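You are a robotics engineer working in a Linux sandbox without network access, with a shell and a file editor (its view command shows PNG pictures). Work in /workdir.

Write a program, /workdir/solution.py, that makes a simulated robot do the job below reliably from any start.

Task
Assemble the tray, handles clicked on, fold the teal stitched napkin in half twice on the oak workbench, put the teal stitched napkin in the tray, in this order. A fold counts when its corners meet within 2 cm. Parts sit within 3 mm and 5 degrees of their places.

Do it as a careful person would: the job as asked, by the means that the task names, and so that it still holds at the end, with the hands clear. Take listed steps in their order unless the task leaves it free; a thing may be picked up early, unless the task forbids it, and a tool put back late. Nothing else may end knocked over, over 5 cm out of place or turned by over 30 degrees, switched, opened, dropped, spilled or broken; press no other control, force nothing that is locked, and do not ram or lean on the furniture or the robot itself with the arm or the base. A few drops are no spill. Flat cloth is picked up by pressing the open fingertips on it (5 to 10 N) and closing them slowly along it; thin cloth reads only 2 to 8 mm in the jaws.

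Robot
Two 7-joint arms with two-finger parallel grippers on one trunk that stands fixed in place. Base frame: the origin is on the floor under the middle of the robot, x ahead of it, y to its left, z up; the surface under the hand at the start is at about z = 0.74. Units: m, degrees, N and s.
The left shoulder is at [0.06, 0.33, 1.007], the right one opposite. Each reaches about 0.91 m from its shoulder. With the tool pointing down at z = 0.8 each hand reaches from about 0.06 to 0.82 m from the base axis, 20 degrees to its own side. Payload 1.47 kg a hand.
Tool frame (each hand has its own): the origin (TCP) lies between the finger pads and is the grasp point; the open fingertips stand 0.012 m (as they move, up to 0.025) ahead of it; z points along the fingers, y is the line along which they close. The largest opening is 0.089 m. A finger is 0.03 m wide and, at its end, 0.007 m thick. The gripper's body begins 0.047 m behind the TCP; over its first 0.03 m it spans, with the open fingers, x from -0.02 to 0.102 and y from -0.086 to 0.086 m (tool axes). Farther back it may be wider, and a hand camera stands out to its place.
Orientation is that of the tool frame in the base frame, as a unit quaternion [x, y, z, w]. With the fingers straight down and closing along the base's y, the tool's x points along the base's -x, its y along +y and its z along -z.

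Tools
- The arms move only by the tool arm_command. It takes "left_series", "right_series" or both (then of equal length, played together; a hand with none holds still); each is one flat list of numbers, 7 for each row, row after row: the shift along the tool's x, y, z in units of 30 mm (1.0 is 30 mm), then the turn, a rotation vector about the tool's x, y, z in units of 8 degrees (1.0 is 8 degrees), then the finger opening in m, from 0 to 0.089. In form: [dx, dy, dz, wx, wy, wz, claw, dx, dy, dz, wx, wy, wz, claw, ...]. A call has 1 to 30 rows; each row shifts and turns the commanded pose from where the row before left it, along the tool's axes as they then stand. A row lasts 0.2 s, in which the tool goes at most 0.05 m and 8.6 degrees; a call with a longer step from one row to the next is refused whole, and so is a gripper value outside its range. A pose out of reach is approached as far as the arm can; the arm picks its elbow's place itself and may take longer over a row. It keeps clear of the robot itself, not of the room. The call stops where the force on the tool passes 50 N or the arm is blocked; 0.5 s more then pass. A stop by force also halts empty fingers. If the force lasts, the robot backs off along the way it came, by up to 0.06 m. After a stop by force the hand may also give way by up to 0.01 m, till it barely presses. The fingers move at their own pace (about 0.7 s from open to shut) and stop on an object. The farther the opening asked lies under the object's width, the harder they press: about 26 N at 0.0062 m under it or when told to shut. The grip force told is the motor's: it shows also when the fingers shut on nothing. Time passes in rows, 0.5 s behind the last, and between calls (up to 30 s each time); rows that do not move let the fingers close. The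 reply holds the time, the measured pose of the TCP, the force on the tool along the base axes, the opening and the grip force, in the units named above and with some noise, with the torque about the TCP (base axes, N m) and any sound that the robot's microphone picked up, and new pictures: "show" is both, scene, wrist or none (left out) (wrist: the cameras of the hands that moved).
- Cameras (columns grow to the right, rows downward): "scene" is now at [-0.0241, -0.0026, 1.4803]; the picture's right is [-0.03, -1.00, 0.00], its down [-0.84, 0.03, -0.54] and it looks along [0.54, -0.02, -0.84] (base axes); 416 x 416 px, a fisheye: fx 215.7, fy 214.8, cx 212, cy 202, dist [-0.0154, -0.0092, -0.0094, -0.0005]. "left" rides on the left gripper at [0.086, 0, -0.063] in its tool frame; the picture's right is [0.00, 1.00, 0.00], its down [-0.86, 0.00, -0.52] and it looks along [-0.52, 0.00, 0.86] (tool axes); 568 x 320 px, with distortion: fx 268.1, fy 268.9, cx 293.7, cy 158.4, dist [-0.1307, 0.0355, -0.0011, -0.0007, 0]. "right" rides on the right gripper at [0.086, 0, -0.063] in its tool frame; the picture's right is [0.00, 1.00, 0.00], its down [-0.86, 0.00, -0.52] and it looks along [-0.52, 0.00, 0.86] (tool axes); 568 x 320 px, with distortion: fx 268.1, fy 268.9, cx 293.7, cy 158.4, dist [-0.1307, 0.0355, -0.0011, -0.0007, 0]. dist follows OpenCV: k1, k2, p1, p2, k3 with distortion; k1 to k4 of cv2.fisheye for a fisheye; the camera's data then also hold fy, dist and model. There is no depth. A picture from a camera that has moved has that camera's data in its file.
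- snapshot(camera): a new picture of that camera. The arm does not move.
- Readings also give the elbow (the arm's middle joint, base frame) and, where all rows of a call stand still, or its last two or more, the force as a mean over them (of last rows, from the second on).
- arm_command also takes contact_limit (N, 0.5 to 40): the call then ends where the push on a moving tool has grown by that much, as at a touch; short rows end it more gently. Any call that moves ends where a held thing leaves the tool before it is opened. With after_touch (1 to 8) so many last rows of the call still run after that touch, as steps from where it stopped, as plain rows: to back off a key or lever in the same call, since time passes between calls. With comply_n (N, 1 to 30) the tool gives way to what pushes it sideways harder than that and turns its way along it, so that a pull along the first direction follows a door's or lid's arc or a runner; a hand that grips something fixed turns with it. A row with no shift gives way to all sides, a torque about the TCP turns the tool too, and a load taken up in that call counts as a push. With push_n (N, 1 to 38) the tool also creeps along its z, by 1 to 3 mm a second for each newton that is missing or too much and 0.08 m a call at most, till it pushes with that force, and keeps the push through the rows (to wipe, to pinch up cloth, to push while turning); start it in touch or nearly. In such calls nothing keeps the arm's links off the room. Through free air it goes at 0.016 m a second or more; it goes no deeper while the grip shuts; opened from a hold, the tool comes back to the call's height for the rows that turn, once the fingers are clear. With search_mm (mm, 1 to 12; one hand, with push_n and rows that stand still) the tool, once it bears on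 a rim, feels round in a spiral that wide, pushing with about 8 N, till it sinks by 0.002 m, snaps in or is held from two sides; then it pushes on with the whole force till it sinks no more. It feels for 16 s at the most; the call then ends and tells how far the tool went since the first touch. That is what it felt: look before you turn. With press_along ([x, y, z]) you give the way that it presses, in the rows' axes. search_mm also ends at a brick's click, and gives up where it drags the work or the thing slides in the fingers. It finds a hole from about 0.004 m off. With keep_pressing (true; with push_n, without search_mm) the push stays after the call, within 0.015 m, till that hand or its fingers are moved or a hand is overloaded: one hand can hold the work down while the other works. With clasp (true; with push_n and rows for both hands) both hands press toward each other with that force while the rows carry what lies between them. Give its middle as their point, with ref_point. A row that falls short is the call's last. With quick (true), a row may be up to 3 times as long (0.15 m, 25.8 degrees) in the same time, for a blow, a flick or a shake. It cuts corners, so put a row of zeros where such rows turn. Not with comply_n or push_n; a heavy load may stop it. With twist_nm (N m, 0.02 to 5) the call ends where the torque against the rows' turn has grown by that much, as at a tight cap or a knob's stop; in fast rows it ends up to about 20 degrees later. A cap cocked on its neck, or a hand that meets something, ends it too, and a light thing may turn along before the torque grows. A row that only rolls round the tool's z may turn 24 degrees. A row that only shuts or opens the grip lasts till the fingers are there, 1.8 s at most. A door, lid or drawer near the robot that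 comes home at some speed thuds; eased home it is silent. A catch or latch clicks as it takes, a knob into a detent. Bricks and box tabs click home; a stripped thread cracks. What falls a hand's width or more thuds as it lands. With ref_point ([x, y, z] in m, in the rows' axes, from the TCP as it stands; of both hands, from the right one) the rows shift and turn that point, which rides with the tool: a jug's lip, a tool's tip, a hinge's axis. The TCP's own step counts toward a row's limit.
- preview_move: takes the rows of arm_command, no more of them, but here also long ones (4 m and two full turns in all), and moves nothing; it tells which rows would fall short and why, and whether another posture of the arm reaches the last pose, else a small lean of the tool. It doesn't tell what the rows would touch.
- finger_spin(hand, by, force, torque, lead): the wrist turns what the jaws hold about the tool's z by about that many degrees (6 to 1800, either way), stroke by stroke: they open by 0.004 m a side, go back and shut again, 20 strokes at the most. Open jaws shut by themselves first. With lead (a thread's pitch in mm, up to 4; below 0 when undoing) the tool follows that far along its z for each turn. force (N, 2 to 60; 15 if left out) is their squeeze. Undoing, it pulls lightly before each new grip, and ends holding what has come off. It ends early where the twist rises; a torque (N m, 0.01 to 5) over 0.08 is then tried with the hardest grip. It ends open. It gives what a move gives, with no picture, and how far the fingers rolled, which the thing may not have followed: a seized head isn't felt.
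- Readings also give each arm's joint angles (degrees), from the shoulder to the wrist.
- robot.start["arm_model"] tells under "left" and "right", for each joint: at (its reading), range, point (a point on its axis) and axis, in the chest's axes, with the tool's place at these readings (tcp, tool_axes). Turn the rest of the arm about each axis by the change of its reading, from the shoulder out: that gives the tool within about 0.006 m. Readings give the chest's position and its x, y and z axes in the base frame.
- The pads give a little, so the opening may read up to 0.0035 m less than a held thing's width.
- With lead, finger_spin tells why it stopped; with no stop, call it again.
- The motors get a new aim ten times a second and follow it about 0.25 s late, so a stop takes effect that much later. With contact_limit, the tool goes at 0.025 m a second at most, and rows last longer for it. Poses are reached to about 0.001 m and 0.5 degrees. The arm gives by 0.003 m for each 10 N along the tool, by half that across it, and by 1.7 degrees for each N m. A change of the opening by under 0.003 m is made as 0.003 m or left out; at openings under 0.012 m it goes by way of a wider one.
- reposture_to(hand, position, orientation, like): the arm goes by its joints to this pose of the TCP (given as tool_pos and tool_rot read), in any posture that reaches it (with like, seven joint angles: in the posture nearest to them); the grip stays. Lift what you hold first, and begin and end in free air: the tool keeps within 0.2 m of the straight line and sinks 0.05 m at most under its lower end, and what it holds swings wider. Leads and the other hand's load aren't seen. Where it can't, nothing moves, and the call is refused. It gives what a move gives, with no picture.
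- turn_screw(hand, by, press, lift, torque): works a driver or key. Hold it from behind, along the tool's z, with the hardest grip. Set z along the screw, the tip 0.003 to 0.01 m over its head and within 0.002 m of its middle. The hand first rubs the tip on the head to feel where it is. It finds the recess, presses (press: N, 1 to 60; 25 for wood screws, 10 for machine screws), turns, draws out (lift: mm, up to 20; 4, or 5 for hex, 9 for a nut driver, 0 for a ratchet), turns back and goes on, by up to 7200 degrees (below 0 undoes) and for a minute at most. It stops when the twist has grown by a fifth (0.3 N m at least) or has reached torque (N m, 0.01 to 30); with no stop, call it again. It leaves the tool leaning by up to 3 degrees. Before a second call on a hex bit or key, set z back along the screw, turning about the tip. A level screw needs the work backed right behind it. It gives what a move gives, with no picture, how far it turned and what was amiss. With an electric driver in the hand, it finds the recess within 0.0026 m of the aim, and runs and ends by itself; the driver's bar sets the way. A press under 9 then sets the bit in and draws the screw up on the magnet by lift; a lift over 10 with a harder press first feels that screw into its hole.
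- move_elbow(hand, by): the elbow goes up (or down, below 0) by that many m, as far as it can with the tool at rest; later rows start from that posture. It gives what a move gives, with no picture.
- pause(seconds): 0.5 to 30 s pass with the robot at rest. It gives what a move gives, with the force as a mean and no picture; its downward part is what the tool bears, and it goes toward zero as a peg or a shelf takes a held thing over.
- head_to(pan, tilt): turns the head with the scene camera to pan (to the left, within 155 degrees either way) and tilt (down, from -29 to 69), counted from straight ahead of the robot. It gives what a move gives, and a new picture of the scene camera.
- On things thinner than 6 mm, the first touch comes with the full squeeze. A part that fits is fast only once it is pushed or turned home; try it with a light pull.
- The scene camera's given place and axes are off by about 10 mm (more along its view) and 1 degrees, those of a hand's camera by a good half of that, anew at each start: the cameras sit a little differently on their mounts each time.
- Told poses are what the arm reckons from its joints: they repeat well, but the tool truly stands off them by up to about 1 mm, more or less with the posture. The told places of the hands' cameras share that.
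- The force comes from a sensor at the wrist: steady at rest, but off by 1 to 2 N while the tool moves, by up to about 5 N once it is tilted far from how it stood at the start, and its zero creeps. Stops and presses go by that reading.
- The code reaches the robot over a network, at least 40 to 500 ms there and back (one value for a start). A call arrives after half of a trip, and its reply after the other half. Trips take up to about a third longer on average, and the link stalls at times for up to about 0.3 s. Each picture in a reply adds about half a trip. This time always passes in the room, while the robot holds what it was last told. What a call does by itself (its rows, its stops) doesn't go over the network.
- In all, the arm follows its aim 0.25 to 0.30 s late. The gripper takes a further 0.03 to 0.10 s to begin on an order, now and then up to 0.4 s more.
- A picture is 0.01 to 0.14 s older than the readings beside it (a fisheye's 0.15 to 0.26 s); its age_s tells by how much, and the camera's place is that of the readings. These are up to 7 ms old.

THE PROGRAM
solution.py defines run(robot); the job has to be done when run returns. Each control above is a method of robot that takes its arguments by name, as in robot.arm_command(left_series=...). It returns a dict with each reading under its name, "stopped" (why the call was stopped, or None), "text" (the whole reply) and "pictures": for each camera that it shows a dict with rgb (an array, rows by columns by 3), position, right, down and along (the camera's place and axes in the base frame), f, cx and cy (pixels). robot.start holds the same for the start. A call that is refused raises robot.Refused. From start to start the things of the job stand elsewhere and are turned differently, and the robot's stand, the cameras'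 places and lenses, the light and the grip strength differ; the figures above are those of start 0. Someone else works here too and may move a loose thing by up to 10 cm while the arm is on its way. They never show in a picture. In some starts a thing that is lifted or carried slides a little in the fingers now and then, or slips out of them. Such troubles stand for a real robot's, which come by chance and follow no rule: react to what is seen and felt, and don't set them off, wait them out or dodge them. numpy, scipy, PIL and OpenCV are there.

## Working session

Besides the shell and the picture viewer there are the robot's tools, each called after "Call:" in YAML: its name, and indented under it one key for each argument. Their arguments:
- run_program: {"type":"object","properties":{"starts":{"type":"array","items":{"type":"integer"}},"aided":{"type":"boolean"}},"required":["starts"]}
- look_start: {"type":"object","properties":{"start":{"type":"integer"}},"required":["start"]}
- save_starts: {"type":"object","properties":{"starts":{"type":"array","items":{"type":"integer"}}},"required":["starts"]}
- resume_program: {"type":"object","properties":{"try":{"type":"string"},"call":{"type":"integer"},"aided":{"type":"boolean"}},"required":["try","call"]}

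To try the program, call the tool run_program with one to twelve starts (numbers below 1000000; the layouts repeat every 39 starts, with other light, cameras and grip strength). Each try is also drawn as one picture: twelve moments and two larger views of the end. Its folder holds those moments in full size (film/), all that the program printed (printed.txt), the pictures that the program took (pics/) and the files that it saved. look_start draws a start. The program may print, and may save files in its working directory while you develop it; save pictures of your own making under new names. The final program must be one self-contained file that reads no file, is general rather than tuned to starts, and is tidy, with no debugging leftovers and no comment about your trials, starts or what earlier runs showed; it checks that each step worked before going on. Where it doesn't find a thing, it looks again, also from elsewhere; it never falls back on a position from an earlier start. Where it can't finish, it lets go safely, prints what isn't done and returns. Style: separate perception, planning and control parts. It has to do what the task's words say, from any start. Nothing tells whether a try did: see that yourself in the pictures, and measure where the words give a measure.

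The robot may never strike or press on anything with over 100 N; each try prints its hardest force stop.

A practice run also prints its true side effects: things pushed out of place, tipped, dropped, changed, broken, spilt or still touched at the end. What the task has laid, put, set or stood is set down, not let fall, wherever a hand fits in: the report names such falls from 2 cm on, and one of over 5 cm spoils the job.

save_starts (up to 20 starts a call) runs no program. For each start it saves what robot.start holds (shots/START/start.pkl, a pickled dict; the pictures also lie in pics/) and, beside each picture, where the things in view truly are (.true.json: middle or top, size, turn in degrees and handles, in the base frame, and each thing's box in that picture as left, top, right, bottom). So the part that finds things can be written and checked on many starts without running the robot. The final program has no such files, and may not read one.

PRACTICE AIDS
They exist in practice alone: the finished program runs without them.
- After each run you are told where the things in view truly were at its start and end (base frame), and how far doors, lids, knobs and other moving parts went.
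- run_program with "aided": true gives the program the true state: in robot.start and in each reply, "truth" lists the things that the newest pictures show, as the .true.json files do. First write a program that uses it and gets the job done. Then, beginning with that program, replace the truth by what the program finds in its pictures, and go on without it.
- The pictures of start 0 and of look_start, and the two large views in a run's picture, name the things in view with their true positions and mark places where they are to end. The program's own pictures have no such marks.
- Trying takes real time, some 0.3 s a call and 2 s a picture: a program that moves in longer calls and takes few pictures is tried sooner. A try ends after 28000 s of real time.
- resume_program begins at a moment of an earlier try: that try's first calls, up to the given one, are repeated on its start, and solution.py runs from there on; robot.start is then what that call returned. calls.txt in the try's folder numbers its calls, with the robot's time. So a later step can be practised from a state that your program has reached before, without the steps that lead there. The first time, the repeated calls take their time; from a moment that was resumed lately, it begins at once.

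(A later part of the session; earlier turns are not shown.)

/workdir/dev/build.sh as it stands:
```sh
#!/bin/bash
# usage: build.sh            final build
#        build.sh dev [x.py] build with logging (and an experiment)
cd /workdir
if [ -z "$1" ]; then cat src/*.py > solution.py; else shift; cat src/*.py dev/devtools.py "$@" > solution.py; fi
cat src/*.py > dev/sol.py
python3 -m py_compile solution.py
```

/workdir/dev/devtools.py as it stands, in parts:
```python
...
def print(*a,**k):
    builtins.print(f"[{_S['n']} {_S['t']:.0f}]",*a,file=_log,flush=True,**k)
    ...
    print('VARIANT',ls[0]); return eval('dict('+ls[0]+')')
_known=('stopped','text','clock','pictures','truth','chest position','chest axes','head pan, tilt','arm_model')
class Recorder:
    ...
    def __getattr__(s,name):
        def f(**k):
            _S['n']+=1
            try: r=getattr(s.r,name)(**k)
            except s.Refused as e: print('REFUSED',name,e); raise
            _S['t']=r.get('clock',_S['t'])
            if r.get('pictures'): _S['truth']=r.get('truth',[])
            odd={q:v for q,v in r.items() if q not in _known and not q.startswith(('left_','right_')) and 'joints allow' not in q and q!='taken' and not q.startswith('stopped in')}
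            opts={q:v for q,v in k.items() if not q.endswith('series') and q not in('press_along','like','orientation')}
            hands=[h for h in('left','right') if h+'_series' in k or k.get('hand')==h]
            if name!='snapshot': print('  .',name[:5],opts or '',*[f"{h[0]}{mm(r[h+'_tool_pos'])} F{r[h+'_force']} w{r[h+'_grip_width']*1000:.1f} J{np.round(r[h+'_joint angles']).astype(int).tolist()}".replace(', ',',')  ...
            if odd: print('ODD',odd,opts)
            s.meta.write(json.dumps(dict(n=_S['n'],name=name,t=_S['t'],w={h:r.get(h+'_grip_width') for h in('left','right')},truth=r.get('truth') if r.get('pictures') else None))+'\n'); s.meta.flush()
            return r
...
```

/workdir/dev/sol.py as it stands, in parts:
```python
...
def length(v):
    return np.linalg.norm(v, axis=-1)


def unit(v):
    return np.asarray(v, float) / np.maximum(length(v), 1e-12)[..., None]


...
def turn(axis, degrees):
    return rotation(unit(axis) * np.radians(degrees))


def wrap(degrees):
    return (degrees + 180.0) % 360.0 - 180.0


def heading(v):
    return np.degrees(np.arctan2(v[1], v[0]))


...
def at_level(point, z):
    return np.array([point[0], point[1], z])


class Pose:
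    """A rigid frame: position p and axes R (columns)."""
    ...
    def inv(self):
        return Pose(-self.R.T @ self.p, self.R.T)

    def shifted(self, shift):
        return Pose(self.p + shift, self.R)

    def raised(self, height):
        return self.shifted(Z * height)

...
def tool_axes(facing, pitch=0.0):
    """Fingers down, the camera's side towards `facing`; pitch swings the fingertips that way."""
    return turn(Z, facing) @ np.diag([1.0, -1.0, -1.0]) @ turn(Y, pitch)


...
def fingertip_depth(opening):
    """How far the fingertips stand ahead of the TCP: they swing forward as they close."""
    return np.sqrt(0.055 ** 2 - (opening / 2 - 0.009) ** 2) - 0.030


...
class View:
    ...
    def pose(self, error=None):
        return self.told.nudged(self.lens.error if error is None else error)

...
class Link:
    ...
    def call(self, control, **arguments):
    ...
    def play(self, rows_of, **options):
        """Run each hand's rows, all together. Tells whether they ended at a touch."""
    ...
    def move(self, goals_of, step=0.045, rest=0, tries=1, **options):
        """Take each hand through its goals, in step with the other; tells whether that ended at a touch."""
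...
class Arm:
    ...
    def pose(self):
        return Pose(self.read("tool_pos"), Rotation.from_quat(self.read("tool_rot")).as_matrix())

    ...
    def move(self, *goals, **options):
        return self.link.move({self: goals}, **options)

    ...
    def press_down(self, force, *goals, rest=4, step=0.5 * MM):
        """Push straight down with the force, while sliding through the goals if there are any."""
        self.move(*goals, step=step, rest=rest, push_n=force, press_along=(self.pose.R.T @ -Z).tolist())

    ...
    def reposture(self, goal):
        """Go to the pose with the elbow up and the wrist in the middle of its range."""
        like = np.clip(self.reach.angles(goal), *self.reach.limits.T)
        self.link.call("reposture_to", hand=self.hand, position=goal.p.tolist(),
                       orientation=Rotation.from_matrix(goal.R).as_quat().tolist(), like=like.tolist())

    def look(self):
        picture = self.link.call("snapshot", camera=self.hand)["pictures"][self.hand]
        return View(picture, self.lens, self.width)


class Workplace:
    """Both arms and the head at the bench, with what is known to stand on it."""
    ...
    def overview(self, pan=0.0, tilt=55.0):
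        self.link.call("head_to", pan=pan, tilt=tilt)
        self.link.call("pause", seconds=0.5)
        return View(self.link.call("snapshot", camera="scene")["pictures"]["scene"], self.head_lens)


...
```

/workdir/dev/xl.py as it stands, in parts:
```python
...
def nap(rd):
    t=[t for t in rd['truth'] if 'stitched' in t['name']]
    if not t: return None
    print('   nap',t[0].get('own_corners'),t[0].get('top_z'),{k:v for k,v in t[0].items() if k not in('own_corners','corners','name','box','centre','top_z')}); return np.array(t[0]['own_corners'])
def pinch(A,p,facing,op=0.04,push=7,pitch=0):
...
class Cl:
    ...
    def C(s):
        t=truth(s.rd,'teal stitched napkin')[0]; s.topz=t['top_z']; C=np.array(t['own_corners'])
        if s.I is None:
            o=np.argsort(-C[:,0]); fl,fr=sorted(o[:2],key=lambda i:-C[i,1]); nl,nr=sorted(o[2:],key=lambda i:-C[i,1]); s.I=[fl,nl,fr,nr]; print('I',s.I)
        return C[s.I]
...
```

```bash
cd /workdir && cat > dev/xn.py <<'E'
import random
def tip_pose(p,facing,lean,op):
    A=tool_axes(facing,-lean); t=np.array([0,0,fingertip_depth(op)])
    return Pose(np.array(p)-A@t+Z*0.015*np.sin(np.radians(abs(lean))),A)
def spread(C): return round(1000*max(np.linalg.norm((a-b)[:2]) for a in C for b in C))
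def imm(v): return np.round(np.asarray(v)*1000).astype(int).tolist()
class Cl:
    def __init__(s,robot):
        s.place=Workplace(robot); s.link=s.place.link; s.L,s.R=s.place.left,s.place.right; s.I=None; s.robot=robot
        s.seed=int(abs(robot.start['pictures']['scene']['position'][0])*1e7)%9973; s.rnd=random.Random(s.seed)
    def tr(s,name): return [t for t in s.link.readings['truth'] if t['name']==name]
    def C(s):
        if not s.tr('teal stitched napkin'): s.link.call('snapshot',camera='scene')
        t=s.tr('teal stitched napkin')[0]; s.topz=round((t['top_z']-0.74)*1000); s.t=t; C=np.array(t['own_corners'])
        if s.I is None:
            o=np.argsort(-C[:,0]); fl,fr=sorted(o[:2],key=lambda i:-C[i,1]); nl,nr=sorted(o[2:],key=lambda i:-C[i,1]); s.I=[fl,nl,fr,nr]
        return C[s.I]
    def rel(s,F,C=None): return imm(F.inv()(s.C() if C is None else C))
    def flat(s,C): return Pose(at_level(C.mean(0),0.7415),turn(Z,heading(C[0]+C[2]-C[1]-C[3])))
    def strip(s,C,w=0.058):
        e=unit((C[0]+C[1]-C[2]-C[3])*[1,1,0]); return Pose(at_level(C.mean(0),0.7425)+np.cross(e,Z)*w,turn(Z,heading(e)))
    def mv(s,goals,**k):
        try: return s.link.move(goals,**k)
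        except FellShort: print('S short')
    def squeeze(s,arms,ops,**k):
        s.link.play({a:[[0]*6+[float(w)] for w in ops] for a in arms},**k)
        for a in arms: a.opening=float(ops[-1])
    def w(s,arms): return [round(a.width*1000,1) for a in arms]
    def pinch(s,G,op,push=9,speed=0.004,hi=0.04):
        for a in G: a.opening=op
        s.mv({a:[g.raised(hi),g.raised(0.004)] for a,g in G.items()})
        s.squeeze(G,[op]*5,push_n=push)
        s.squeeze(G,list(np.arange(op-speed,0.011,-speed))+[0,0,0],push_n=push)
    def unpinch(s,arms,op,push=6):
        s.squeeze(arms,np.arange(0.012,op+1e-4,0.005),push_n=push); s.up(arms,0.03)
    def up(s,arms,h): s.mv({a:[a.pose.raised(h)] for a in arms})
    def carrier(s,arms,F0,ten=0):
        rel={a:F0.inv()@a.pose for a in arms}; rel={a:r.shifted(Y*np.sign(r.p[1])*ten) for a,r in rel.items()}
        return lambda Fs,**k: s.mv({a:[F@r for F in Fs] for a,r in rel.items()},**k)
    def lay(s,arms,F0,F1,length,lean=25,ten=0,over=0.02,ze=0.009,rel=0.03,drag=0.04,tag=''):
        mv=s.carrier(arms,F0,ten); at=lambda x,h,l:F1@Pose([x,0,h],turn(Y,l))
        s0=-length-0.02-drag; st=at(s0,length+over,0); up=Z*(length+over)
        mv([F0.shifted(up)]+[Pose(F0.p+t*(st.p-F0.p)*[1,1,0]+up,turn(Z,t*wrap(st.yaw-F0.yaw))@F0.R) for t in(0.25,0.5,0.75)]+[st],step=0.02,rest=3); print('S hang'+tag,s.rel(st),s.w(arms))
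        mv([at(s0+0.005,length+0.004,0),at(s0+0.035,length-0.012,0),at(s0+0.035+0.6*length,0.45*length,lean/2),at(-drag+0.01,0.025,lean),at(-0.008,0.016,lean),at(0,ze,lean)],step=0.015,rest=1)
        s.squeeze(arms,[rel]*3); mv([at(0.02,0.05,lean),at(0.02,0.08,0)],step=0.02)
    def start(s):
        L,R=s.L,s.R; s.PL,s.PR=Pose([0.52,0.42,0.95],tool_axes(0)),Pose([0.52,-0.3,0.95],tool_axes(0))
        L.reposture(s.PL); R.reposture(s.PR); s.place.overview(10,55); C=s.C(); s.T=T=np.array(s.tr('tray')[0]['top'])
        N=s.flat(C); goal=Pose([min(0.47,T[0]-0.14),T[1]+0.255,0.7415])
        rel=Pose([-0.122+0.022,0,fingertip_depth(0.089)],tool_axes(0))
        L.move((N@rel).raised(0.05),(N@rel).raised(0.003)); L.press_down(4); dz=L.pose.p[2]-(N@rel).p[2]
        L.move((goal@rel).raised(dz),step=0.012,push_n=4); s.up([L],0.05)
    def fold1(s,op=0.04,b=0.018,x=0.46,**k):
        L,R=s.L,s.R
        for t in range(4):
            C=s.C(); N=s.flat(C); e=N.R[:,1]
            s.pinch({A:tip_pose(at_level((C[i]+C[j])/2-q*e*b,0.7415),heading(q*e),0,op) for A,i,j,q in((L,0,1,1),(R,2,3,-1))},op,9,0.002)
            d=N.inv()(s.C())-N.inv()(C); print('S pinch1',s.w([L,R]),imm(d[:,0]))
            if max(L.width,R.width)<0.005 and max(abs(d[0,0]+d[1,0]),abs(d[2,0]+d[3,0]))<0.009 or t==3: break
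            s.unpinch([L,R],op+0.01)
        F1=Pose([x,s.T[1]+0.245,0.7415]); s.lay([L,R],N,F1,0.114,ten=0.0015,**k)
        C=s.C(); print('RESULT1',[imm(C[i]-C[j])[:2] for i,j in((0,1),(2,3))],s.topz); return F1
    def pic(s,A,name): cv2.imwrite(name+'.png',A.look().data['rgb'][:,:,::-1])
    def stretch(s,F,push=5,pull=0.02,at=0.095):
        L,R=s.L,s.R; L.opening=R.opening=0.075
        G={A:tip_pose(F([q*at,0,0]),heading(q*F.R[:,0]),0,0.075) for A,q in((L,1),(R,-1))}
        s.mv({a:[g.raised(0.05),g.raised(0.005)] for a,g in G.items()}); s.squeeze(G,[0.075]*4,push_n=push)
        s.mv({A:[A.pose.shifted(q*F.R[:,0]*pull)] for A,q in((L,1),(R,-1))},step=0.004,push_n=push); s.up(G,0.05)
E
cat > dev/x_p1.py <<'E'
def experiment(robot):
    K=Cl(robot); L,R=K.L,K.R; K.start(); K.fold1(lean=15)
    for t in range(8):
        C=K.C(); F=K.strip(C); loc=F.inv()(C)
        v=dict(push=K.rnd.choice([4,8,16,28]),op=K.rnd.choice([0.03,0.04,0.06,0.085]),lean=K.rnd.choice([0,0,20]),off=K.rnd.choice([0.025,0.045,0.058]),speed=K.rnd.choice([0.003,0.012]))
        eye=F([0,0.17,0.04]); R.move(R.pose.raised(0.03)); R.move(Pose(F([-0.2,0,0.16]),tool_axes(0)))
        K.pinch({L:tip_pose(F([0,v['off'],0]),heading(-F.R[:,1]),v['lean'],v['op'])},v['op'],v['push'],v['speed'])
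        w=K.w([L]); d1=(F.inv()(K.C())-loc)[:,0]*[-1,-1,1,1]; p=L.pose
        L.move(p.raised(0.06),step=0.015,rest=5); d2=(F.inv()(K.C())-loc)[:,0]*[-1,-1,1,1]
        print('R',t,*v.values(),'len',imm(loc[:2,0]-loc[2:,0]),'w',w[0],K.w([L])[0],'in',imm(d1[:2]+d1[2:]),imm(d2[:2]+d2[2:]))
        if t<2: K.pic(L,f'lift{t}')
        L.move(p.raised(0.004),step=0.015); K.unpinch([L],0.089); K.up([L],0.03)
        C=K.C(); F=K.strip(C); K.stretch(F,at=min(length(C[0]-C[2]),length(C[1]-C[3]))/2-0.022,pull=0.025)
        C=K.C()
        if max(length(C[0]-C[1]),length(C[2]-C[3]))>0.03 or min(length(C[0]-C[2]),length(C[1]-C[3]))<0.22: print('R quit',K.rel(F),K.topz); K.pic(L,'quit'); break
E
dev/build.sh dev dev/xn.py dev/x_p1.py
```

```text
(no output)
```

Call:
run_program:
  starts: [11,12,13,22,33,4]
  aided: true

```text
start 11: the program ran to its end; ended at 125 s after 47 calls; force stops 0; side effects: none; picture: runs/039_start11/film.png
truly, at the start (base frame, m): notched tray side middle [0.638, -0.12, 0.767], turned 0.0 degrees; plain tray side middle [0.638, -0.166, 0.763], turned 0.0 degrees; notched tray side middle [0.638, -0.212, 0.767], turned 0.0 degrees; plain tray side middle [0.638, -0.258, 0.763], turned 0.0 degrees; brass handle middle [0.76, -0.385, 0.744], turned 28.0 degrees; brass handle middle [0.546, -0.341, 0.75], turned -95.0 degrees; teal stitched napkin middle [0.658, 0.313, 0.741], its own corners [[0.801, 0.205, 0.741], [0.768, 0.447, 0.742], [0.523, 0.416, 0.741], [0.556, 0.175, 0.743]], 100% lying open; oak workbench top [0.648, -0.29, 0.74], turned -90.0 degrees; tray top [0.638, 0.025, 0.754], turned -90.0 degrees; napkin tray middle [0.638, 0.025, 0.75], turned -90.0 degrees
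truly, at the end (base frame, m): teal stitched napkin middle [0.391, 0.266, 0.743], its own corners [[0.309, 0.167, 0.741], [0.341, 0.381, 0.741], [0.338, 0.381, 0.742], [0.314, 0.165, 0.745]], 48% lying open; napkin tray middle [0.638, 0.025, 0.75], turned -90.0 degrees; tray parts board middle [0.638, -0.11, 0.751], turned -90.0 degrees

start 12: the program ran to its end; ended at 158 s after 61 calls; force stops 0; side effects: nt napkin is still touched; picture: runs/039_start12/film.png
truly, at the start (base frame, m): notched tray side middle [0.688, -0.27, 0.767], turned 0.0 degrees; plain tray side middle [0.688, -0.316, 0.763], turned 0.0 degrees; notched tray side middle [0.688, -0.362, 0.767], turned 0.0 degrees; plain tray side middle [0.688, -0.408, 0.763], turned 0.0 degrees; brass handle middle [0.745, -0.5, 0.75], turned -105.0 degrees; brass handle middle [0.567, -0.49, 0.748], turned 24.0 degrees; teal stitched napkin middle [0.642, 0.208, 0.741], its own corners [[0.715, 0.045, 0.741], [0.803, 0.273, 0.742], [0.574, 0.364, 0.741], [0.486, 0.137, 0.743]], 100% lying open; oak workbench top [0.698, -0.44, 0.74], turned -90.0 degrees; tray top [0.688, -0.125, 0.754], turned -90.0 degrees
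truly, at the end (base frame, m): notched tray side middle [0.688, -0.27, 0.767], turned 0.0 degrees; plain tray side middle [0.688, -0.316, 0.763], turned 0.0 degrees; notched tray side middle [0.688, -0.362, 0.767], turned 0.0 degrees; plain tray side middle [0.688, -0.408, 0.763], turned 0.0 degrees; teal stitched napkin middle [0.465, 0.136, 0.757], its own corners [[0.413, 0.007, 0.741], [0.385, 0.236, 0.741], [0.414, 0.251, 0.741], [0.431, 0.016, 0.743]], 44% lying open; oak workbench top [0.698, -0.44, 0.74], turned -90.0 degrees; tray top [0.688, -0.125, 0.754], turned -90.0 degrees; napkin tray middle [0.688, -0.125, 0.75], turned -90.0 degrees; tray parts board middle [0.688, -0.26, 0.751], turned -90.0 degrees

start 13: the program ran to its end; ended at 89 s after 32 calls; force stops 0; side effects: none; picture: runs/039_start13/film.png
truly, at the start (base frame, m): notched tray side middle [0.588, -0.22, 0.767], turned 0.0 degrees; plain tray side middle [0.588, -0.266, 0.763], turned 0.0 degrees; notched tray side middle [0.588, -0.312, 0.767], turned 0.0 degrees; plain tray side middle [0.588, -0.358, 0.763], turned 0.0 degrees; brass handle middle [0.758, -0.283, 0.744], turned -58.0 degrees; brass handle middle [0.502, -0.395, 0.75], turned -167.0 degrees; teal stitched napkin middle [0.577, 0.235, 0.741], its own corners [[0.739, 0.159, 0.741], [0.658, 0.389, 0.742], [0.424, 0.31, 0.741], [0.505, 0.079, 0.743]], 100% lying open; oak workbench top [0.598, -0.39, 0.74], turned -90.0 degrees; tray top [0.588, -0.075, 0.754], turned -90.0 degrees; napkin tray middle [0.588, -0.075, 0.75], turned -90.0 degrees
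truly, at the end (base frame, m): notched tray side middle [0.588, -0.22, 0.767], turned 0.0 degrees; plain tray side middle [0.588, -0.266, 0.763], turned 0.0 degrees; notched tray side middle [0.588, -0.312, 0.767], turned 0.0 degrees; plain tray side middle [0.588, -0.358, 0.763], turned 0.0 degrees; brass handle middle [0.502, -0.395, 0.75], turned -167.0 degrees; teal stitched napkin middle [0.415, 0.172, 0.742], its own corners [[0.379, 0.05, 0.741], [0.361, 0.286, 0.741], [0.336, 0.282, 0.741], [0.349, 0.047, 0.742]], 54% lying open; oak workbench top [0.598, -0.39, 0.74], turned -90.0 degrees; tray top [0.588, -0.075, 0.754], turned -90.0 degrees; napkin tray middle [0.588, -0.075, 0.75], turned -90.0 degrees; tray parts board middle [0.588, -0.21, 0.751], turned -90.0 degrees

start 22: the program ran to its end; ended at 87 s after 32 calls; force stops 0; side effects: none; picture: runs/039_start22/film.png
truly, at the start (base frame, m): notched tray side middle [0.588, -0.32, 0.767], turned 0.0 degrees; plain tray side middle [0.588, -0.366, 0.763], turned 0.0 degrees; notched tray side middle [0.588, -0.412, 0.767], turned 0.0 degrees; plain tray side middle [0.588, -0.458, 0.763], turned 0.0 degrees; brass handle middle [0.666, -0.487, 0.75], turned -1.0 degrees; brass handle middle [0.491, -0.508, 0.75], turned -82.0 degrees; teal stitched napkin middle [0.551, 0.112, 0.741], its own corners [[0.685, -0.008, 0.741], [0.673, 0.236, 0.742], [0.426, 0.227, 0.741], [0.438, -0.017, 0.743]], 100% lying open; oak workbench top [0.598, -0.49, 0.74], turned -90.0 degrees; tray top [0.588, -0.175, 0.754], turned -90.0 degrees; napkin tray middle [0.588, -0.175, 0.75], turned -90.0 degrees; tray parts board middle [0.588, -0.31, 0.751], turned -90.0 degrees
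truly, at the end (base frame, m): notched tray side middle [0.588, -0.32, 0.767], turned 0.0 degrees; plain tray side middle [0.588, -0.366, 0.763], turned 0.0 degrees; notched tray side middle [0.588, -0.412, 0.767], turned 0.0 degrees; plain tray side middle [0.588, -0.458, 0.763], turned 0.0 degrees; brass handle middle [0.491, -0.508, 0.75], turned -82.0 degrees; teal stitched napkin middle [0.41, 0.112, 0.743], its own corners [[0.35, -0.003, 0.741], [0.359, 0.226, 0.741], [0.334, 0.206, 0.741], [0.351, -0.012, 0.745]], 48% lying open; oak workbench top [0.598, -0.49, 0.74], turned -90.0 degrees; tray top [0.588, -0.175, 0.754], turned -90.0 degrees; napkin tray middle [0.588, -0.175, 0.75], turned -90.0 degrees; tray parts board middle [0.588, -0.31, 0.751], turned -90.0 degrees

start 33: the program ran to its end; ended at 169 s after 53 calls; force stops 0; side effects: nt napkin is still touched; picture: runs/039_start33/film.png
truly, at the start (base frame, m): notched tray side middle [0.638, -0.17, 0.767], turned 0.0 degrees; plain tray side middle [0.638, -0.216, 0.763], turned 0.0 degrees; notched tray side middle [0.638, -0.262, 0.767], turned 0.0 degrees; plain tray side middle [0.638, -0.308, 0.763], turned 0.0 degrees; brass handle middle [0.688, -0.238, 0.764], turned -4.0 degrees; brass handle middle [0.568, -0.393, 0.75], turned -41.0 degrees; teal stitched napkin middle [0.648, 0.294, 0.741], its own corners [[0.814, 0.229, 0.741], [0.718, 0.453, 0.742], [0.49, 0.358, 0.741], [0.586, 0.134, 0.743]], 100% lying open; oak workbench top [0.648, -0.34, 0.74], turned -90.0 degrees; tray top [0.638, -0.025, 0.754], turned -90.0 degrees; tray parts board middle [0.638, -0.16, 0.751], turned -90.0 degrees; napkin tray middle [0.638, -0.025, 0.75],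 turned -90.0 degrees
truly, at the end (base frame, m): notched tray side middle [0.638, -0.17, 0.767], turned 0.0 degrees; plain tray side middle [0.638, -0.216, 0.763], turned 0.0 degrees; notched tray side middle [0.638, -0.262, 0.767], turned 0.0 degrees; plain tray side middle [0.638, -0.308, 0.763], turned 0.0 degrees; brass handle middle [0.568, -0.393, 0.75], turned -41.0 degrees; teal stitched napkin middle [0.415, 0.203, 0.745], its own corners [[0.343, 0.128, 0.741], [0.349, 0.281, 0.741], [0.337, 0.272, 0.741], [0.336, 0.124, 0.744]], 43% lying open; oak workbench top [0.648, -0.34, 0.74], turned -90.0 degrees; napkin tray middle [0.638, -0.025, 0.75], turned -90.0 degrees; tray parts board middle [0.638, -0.16, 0.751], turned -90.0 degrees

start 4: the program ran to its end; ended at 118 s after 37 calls; force stops 0; side effects: none; picture: runs/039_start4/film.png
truly, at the start (base frame, m): notched tray side middle [0.588, -0.17, 0.767], turned 0.0 degrees; plain tray side middle [0.588, -0.216, 0.763], turned 0.0 degrees; notched tray side middle [0.588, -0.262, 0.767], turned 0.0 degrees; plain tray side middle [0.588, -0.308, 0.763], turned 0.0 degrees; brass handle middle [0.62, -0.43, 0.747], turned 50.0 degrees; brass handle middle [0.529, -0.4, 0.75], turned -177.0 degrees; teal stitched napkin middle [0.567, 0.287, 0.741], its own corners [[0.732, 0.219, 0.741], [0.64, 0.445, 0.742], [0.41, 0.354, 0.741], [0.503, 0.128, 0.743]], 100% lying open; oak workbench top [0.598, -0.34, 0.74], turned -90.0 degrees; tray top [0.588, -0.025, 0.754], turned -90.0 degrees; tray parts board middle [0.588, -0.16, 0.751], turned -90.0 degrees; napkin tray middle [0.588, -0.025, 0.75], turned -90.0 degrees
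truly, at the end (base frame, m): notched tray side middle [0.588, -0.17, 0.767], turned 0.0 degrees; plain tray side middle [0.588, -0.216, 0.763], turned 0.0 degrees; notched tray side middle [0.588, -0.262, 0.767], turned 0.0 degrees; plain tray side middle [0.588, -0.308, 0.763], turned 0.0 degrees; teal stitched napkin middle [0.408, 0.232, 0.743], its own corners [[0.351, 0.111, 0.741], [0.341, 0.33, 0.741], [0.343, 0.343, 0.741], [0.343, 0.12, 0.743]], 52% lying open; oak workbench top [0.598, -0.34, 0.74], turned -90.0 degrees; napkin tray middle [0.588, -0.025, 0.75], turned -90.0 degrees; tray parts board middle [0.588, -0.16, 0.751], turned -90.0 degrees
```

```bash
cd /workdir; grep -hE "\] (R |RESULT|S |CRASH)" runs/039_start*/log.txt | cut -c1-220; ls runs/039_start11; wc -l src/*.py dev/*.py
```

```text
[12 42] S pinch1 [2.3, 2.9] [-17, 22, -15, 23]
[13 47] S hang [[-2, 124, -110], [-8, 118, -111], [2, -120, -114], [-3, -116, -112]] [2.3, 2.9]
[16 56] RESULT1 [[3, 1], [-2, 0]] 10
[22 77] R 0 8 0.06 20 0.025 0.003 len [245, 244] w 6.8 6.8 in [65, 66] [128, 135]
[37 110] R 1 8 0.06 20 0.045 0.003 len [233, 233] w 3.2 3.2 in [74, 76] [154, 158]
[46 125] R quit [[104, 48, -2], [104, 51, -1], [-112, 60, -2], [-113, 54, 2]] 16
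[12 36] S pinch1 [1.9, 3.2] [-18, 20, -17, 23]
[13 41] S hang [[-8, 122, -109], [-8, 117, -110], [1, -122, -112], [-4, -118, -110]] [1.9, 2.9]
[16 49] RESULT1 [[3, 2], [-2, 0]] 10
[22 65] R 0 4 0.03 0 0.025 0.003 len [245, 243] w 7.0 7.0 in [29, 31] [26, 132]
[37 104] R 1 4 0.085 0 0.058 0.003 len [244, 221] w 0.0 0.0 in [5, -2] [5, -2]
[52 141] R 2 16 0.04 0 0.025 0.003 len [236, 231] w 5.1 2.9 in [40, 39] [95, 96]
[60 158] R quit [[114, 57, -2], [125, 26, -2], [-117, 54, -2], [-110, 35, 1]] 50
[12 47] S pinch1 [2.7, 2.7] [-17, 22, -19, 21]
[13 52] S hang [[9, 121, -105], [-8, 122, -107], [5, -122, -105], [-3, -117, -111]] [2.4, 2.7]
[16 60] RESULT1 [[12, -3], [14, -2]] 20
[22 74] R 0 16 0.03 0 0.025 0.012 len [244, 245] w 6.9 6.3 in [27, 32] [22, 116]
[31 89] R quit [[133, 45, -2], [130, 70, -2], [-103, 36, -2], [-105, 66, -1]] 15
[12 35] S pinch1 [3.6, 3.2] [-16, 21, -17, 23]
[13 41] S hang [[7, 122, -106], [-13, 118, -102], [9, -118, -109], [2, -111, -110]] [2.7, 2.7]
[16 49] RESULT1 [[19, 6], [2, 5]] 24
[22 69] R 0 4 0.04 0 0.045 0.003 len [244, 243] w 2.7 2.7 in [31, 49] [101, 134]
[31 86] R quit [[134, 43, -2], [114, 68, -2], [-95, 51, -2], [-104, 50, 2]] 16
[12 33] S pinch1 [2.0, 2.3] [-16, 22, -17, 23]
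[13 38] S hang [[0, 126, -109], [-8, 124, -105], [2, -118, -112], [-3, -119, -108]] [2.3, 2.3]
[16 46] RESULT1 [[3, 4], [-2, 4]] 13
[22 67] R 0 16 0.03 0 0.045 0.003 len [244, 244] w 7.2 7.2 in [26, 29] [20, 77]
[38 105] R 1 28 0.03 0 0.058 0.003 len [237, 237] w 7.2 7.2 in [23, 26] [20, 83]
[53 169] CRASH Traceback (most recent call last):
[12 44] S pinch1 [2.5, 2.9] [-16, 21, -17, 26]
[17 68] S pinch1 [2.5, 3.2] [-17, 20, -17, 22]
[18 73] S hang [[-5, 122, -111], [-9, 124, -112], [6, -121, -111], [-1, -119, -111]] [2.5, 2.9]
[21 82] RESULT1 [[5, -2], [5, -3]] 13
[27 102] R 0 8 0.06 0 0.058 0.012 len [245, 244] w 4.4 3.6 in [64, 69] [136, 147]
[36 118] R quit [[106, 59, -2], [119, 57, -2], [-113, 52, -2], [-104, 60, 0]] 16
calls.txt
film
film.png
lift0.png
lift1.png
log.txt
meta.jsonl
pics
printed.txt
quit.png
solution.py
   160 src/00_head.py
   108 src/10_kit.py
   216 src/20_camera.py
   340 src/30_find.py
   258 src/40_plan.py
   217 src/50_control.py
   425 src/60_tray.py
    13 src/90_run.py
    82 dev/devtools.py
    74 dev/dv.py
    21 dev/kin0.py
    49 dev/lib0.py
    66 dev/meas.py
    12 dev/mont.py
    10 dev/pk.py
  1737 dev/sol.py
    23 dev/summ.py
    20 dev/summ2.py
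    14 dev/t_calib.py
    19 dev/t_col.py
    10 dev/t_col2.py
    16 dev/t_h.py
     6 dev/t_kit.py
    22 dev/t_m.py
    17 dev/t_plan.py
    17 dev/t_side.py
    20 dev/t_slide.py
    26 dev/x_calib.py
    28 dev/x_h1.py
    33 dev/x_h2.py
    17 dev/x_n1.py
    31 dev/x_n10.py
    24 dev/x_n11.py
    22 dev/x_n12.py
    34 dev/x_n2.py
    25 dev/x_n3.py
    40 dev/x_n4.py
    39 dev/x_n5.py
    49 dev/x_n6.py
    64 dev/x_n7.py
    14 dev/x_n8.py
    14 dev/x_n9.py
    23 dev/x_p.py
    15 dev/x_p1.py
     7 dev/x_push.py
    53 dev/x_side1.py
   166 dev/xl.py
    68 dev/xn.py
  4764 total
```

```bash
cd /workdir; cat dev/xn.py dev/x_p1.py
```

```text
import random
def tip_pose(p,facing,lean,op):
    A=tool_axes(facing,-lean); t=np.array([0,0,fingertip_depth(op)])
    return Pose(np.array(p)-A@t+Z*0.015*np.sin(np.radians(abs(lean))),A)
def spread(C): return round(1000*max(np.linalg.norm((a-b)[:2]) for a in C for b in C))
def imm(v): return np.round(np.asarray(v)*1000).astype(int).tolist()
class Cl:
    def __init__(s,robot):
        s.place=Workplace(robot); s.link=s.place.link; s.L,s.R=s.place.left,s.place.right; s.I=None; s.robot=robot
        s.seed=int(abs(robot.start['pictures']['scene']['position'][0])*1e7)%9973; s.rnd=random.Random(s.seed)
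    def tr(s,name): return [t for t in s.link.readings['truth'] if t['name']==name]
    def C(s):
        if not s.tr('teal stitched napkin'): s.link.call('snapshot',camera='scene')
        t=s.tr('teal stitched napkin')[0]; s.topz=round((t['top_z']-0.74)*1000); s.t=t; C=np.array(t['own_corners'])
        if s.I is None:
            o=np.argsort(-C[:,0]); fl,fr=sorted(o[:2],key=lambda i:-C[i,1]); nl,nr=sorted(o[2:],key=lambda i:-C[i,1]); s.I=[fl,nl,fr,nr]
        return C[s.I]
    def rel(s,F,C=None): return imm(F.inv()(s.C() if C is None else C))
    def flat(s,C): return Pose(at_level(C.mean(0),0.7415),turn(Z,heading(C[0]+C[2]-C[1]-C[3])))
    def strip(s,C,w=0.058):
        e=unit((C[0]+C[1]-C[2]-C[3])*[1,1,0]); return Pose(at_level(C.mean(0),0.7425)+np.cross(e,Z)*w,turn(Z,heading(e)))
    def mv(s,goals,**k):
        try: return s.link.move(goals,**k)
        except FellShort: print('S short')
    def squeeze(s,arms,ops,**k):
        s.link.play({a:[[0]*6+[float(w)] for w in ops] for a in arms},**k)
        for a in arms: a.opening=float(ops[-1])
    def w(s,arms): return [round(a.width*1000,1) for a in arms]
    def pinch(s,G,op,push=9,speed=0.004,hi=0.04):
        for a in G: a.opening=op
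        s.mv({a:[g.raised(hi),g.raised(0.004)] for a,g in G.items()})
        s.squeeze(G,[op]*5,push_n=push)
        s.squeeze(G,list(np.arange(op-speed,0.011,-speed))+[0,0,0],push_n=push)
    def unpinch(s,arms,op,push=6):
        s.squeeze(arms,np.arange(0.012,op+1e-4,0.005),push_n=push); s.up(arms,0.03)
    def up(s,arms,h): s.mv({a:[a.pose.raised(h)] for a in arms})
    def carrier(s,arms,F0,ten=0):
        rel={a:F0.inv()@a.pose for a in arms}; rel={a:r.shifted(Y*np.sign(r.p[1])*ten) for a,r in rel.items()}
        return lambda Fs,**k: s.mv({a:[F@r for F in Fs] for a,r in rel.items()},**k)
    def lay(s,arms,F0,F1,length,lean=25,ten=0,over=0.02,ze=0.009,rel=0.03,drag=0.04,tag=''):
        mv=s.carrier(arms,F0,ten); at=lambda x,h,l:F1@Pose([x,0,h],turn(Y,l))
        s0=-length-0.02-drag; st=at(s0,length+over,0); up=Z*(length+over)
        mv([F0.shifted(up)]+[Pose(F0.p+t*(st.p-F0.p)*[1,1,0]+up,turn(Z,t*wrap(st.yaw-F0.yaw))@F0.R) for t in(0.25,0.5,0.75)]+[st],step=0.02,rest=3); print('S hang'+tag,s.rel(st),s.w(arms))
        mv([at(s0+0.005,length+0.004,0),at(s0+0.035,length-0.012,0),at(s0+0.035+0.6*length,0.45*length,lean/2),at(-drag+0.01,0.025,lean),at(-0.008,0.016,lean),at(0,ze,lean)],step=0.015,rest=1)
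        s.squeeze(arms,[rel]*3); mv([at(0.02,0.05,lean),at(0.02,0.08,0)],step=0.02)
    def start(s):
        L,R=s.L,s.R; s.PL,s.PR=Pose([0.52,0.42,0.95],tool_axes(0)),Pose([0.52,-0.3,0.95],tool_axes(0))
        L.reposture(s.PL); R.reposture(s.PR); s.place.overview(10,55); C=s.C(); s.T=T=np.array(s.tr('tray')[0]['top'])
        N=s.flat(C); goal=Pose([min(0.47,T[0]-0.14),T[1]+0.255,0.7415])
        rel=Pose([-0.122+0.022,0,fingertip_depth(0.089)],tool_axes(0))
        L.move((N@rel).raised(0.05),(N@rel).raised(0.003)); L.press_down(4); dz=L.pose.p[2]-(N@rel).p[2]
        L.move((goal@rel).raised(dz),step=0.012,push_n=4); s.up([L],0.05)
    def fold1(s,op=0.04,b=0.018,x=0.46,**k):
        L,R=s.L,s.R
        for t in range(4):
            C=s.C(); N=s.flat(C); e=N.R[:,1]
            s.pinch({A:tip_pose(at_level((C[i]+C[j])/2-q*e*b,0.7415),heading(q*e),0,op) for A,i,j,q in((L,0,1,1),(R,2,3,-1))},op,9,0.002)
            d=N.inv()(s.C())-N.inv()(C); print('S pinch1',s.w([L,R]),imm(d[:,0]))
            if max(L.width,R.width)<0.005 and max(abs(d[0,0]+d[1,0]),abs(d[2,0]+d[3,0]))<0.009 or t==3: break
            s.unpinch([L,R],op+0.01)
        F1=Pose([x,s.T[1]+0.245,0.7415]); s.lay([L,R],N,F1,0.114,ten=0.0015,**k)
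        C=s.C(); print('RESULT1',[imm(C[i]-C[j])[:2] for i,j in((0,1),(2,3))],s.topz); return F1
    def pic(s,A,name): cv2.imwrite(name+'.png',A.look().data['rgb'][:,:,::-1])
    def stretch(s,F,push=5,pull=0.02,at=0.095):
        L,R=s.L,s.R; L.opening=R.opening=0.075
        G={A:tip_pose(F([q*at,0,0]),heading(q*F.R[:,0]),0,0.075) for A,q in((L,1),(R,-1))}
        s.mv({a:[g.raised(0.05),g.raised(0.005)] for a,g in G.items()}); s.squeeze(G,[0.075]*4,push_n=push)
        s.mv({A:[A.pose.shifted(q*F.R[:,0]*pull)] for A,q in((L,1),(R,-1))},step=0.004,push_n=push); s.up(G,0.05)
def experiment(robot):
    K=Cl(robot); L,R=K.L,K.R; K.start(); K.fold1(lean=15)
    for t in range(8):
        C=K.C(); F=K.strip(C); loc=F.inv()(C)
        v=dict(push=K.rnd.choice([4,8,16,28]),op=K.rnd.choice([0.03,0.04,0.06,0.085]),lean=K.rnd.choice([0,0,20]),off=K.rnd.choice([0.025,0.045,0.058]),speed=K.rnd.choice([0.003,0.012]))
        eye=F([0,0.17,0.04]); R.move(R.pose.raised(0.03)); R.move(Pose(F([-0.2,0,0.16]),tool_axes(0)))
        K.pinch({L:tip_pose(F([0,v['off'],0]),heading(-F.R[:,1]),v['lean'],v['op'])},v['op'],v['push'],v['speed'])
        w=K.w([L]); d1=(F.inv()(K.C())-loc)[:,0]*[-1,-1,1,1]; p=L.pose
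        L.move(p.raised(0.06),step=0.015,rest=5); d2=(F.inv()(K.C())-loc)[:,0]*[-1,-1,1,1]
        print('R',t,*v.values(),'len',imm(loc[:2,0]-loc[2:,0]),'w',w[0],K.w([L])[0],'in',imm(d1[:2]+d1[2:]),imm(d2[:2]+d2[2:]))
        if t<2: K.pic(L,f'lift{t}')
        L.move(p.raised(0.004),step=0.015); K.unpinch([L],0.089); K.up([L],0.03)
        C=K.C(); F=K.strip(C); K.stretch(F,at=min(length(C[0]-C[2]),length(C[1]-C[3]))/2-0.022,pull=0.025)
        C=K.C()
        if max(length(C[0]-C[1]),length(C[2]-C[3]))>0.03 or min(length(C[0]-C[2]),length(C[1]-C[3]))<0.22: print('R quit',K.rel(F),K.topz); K.pic(L,'quit'); break
```

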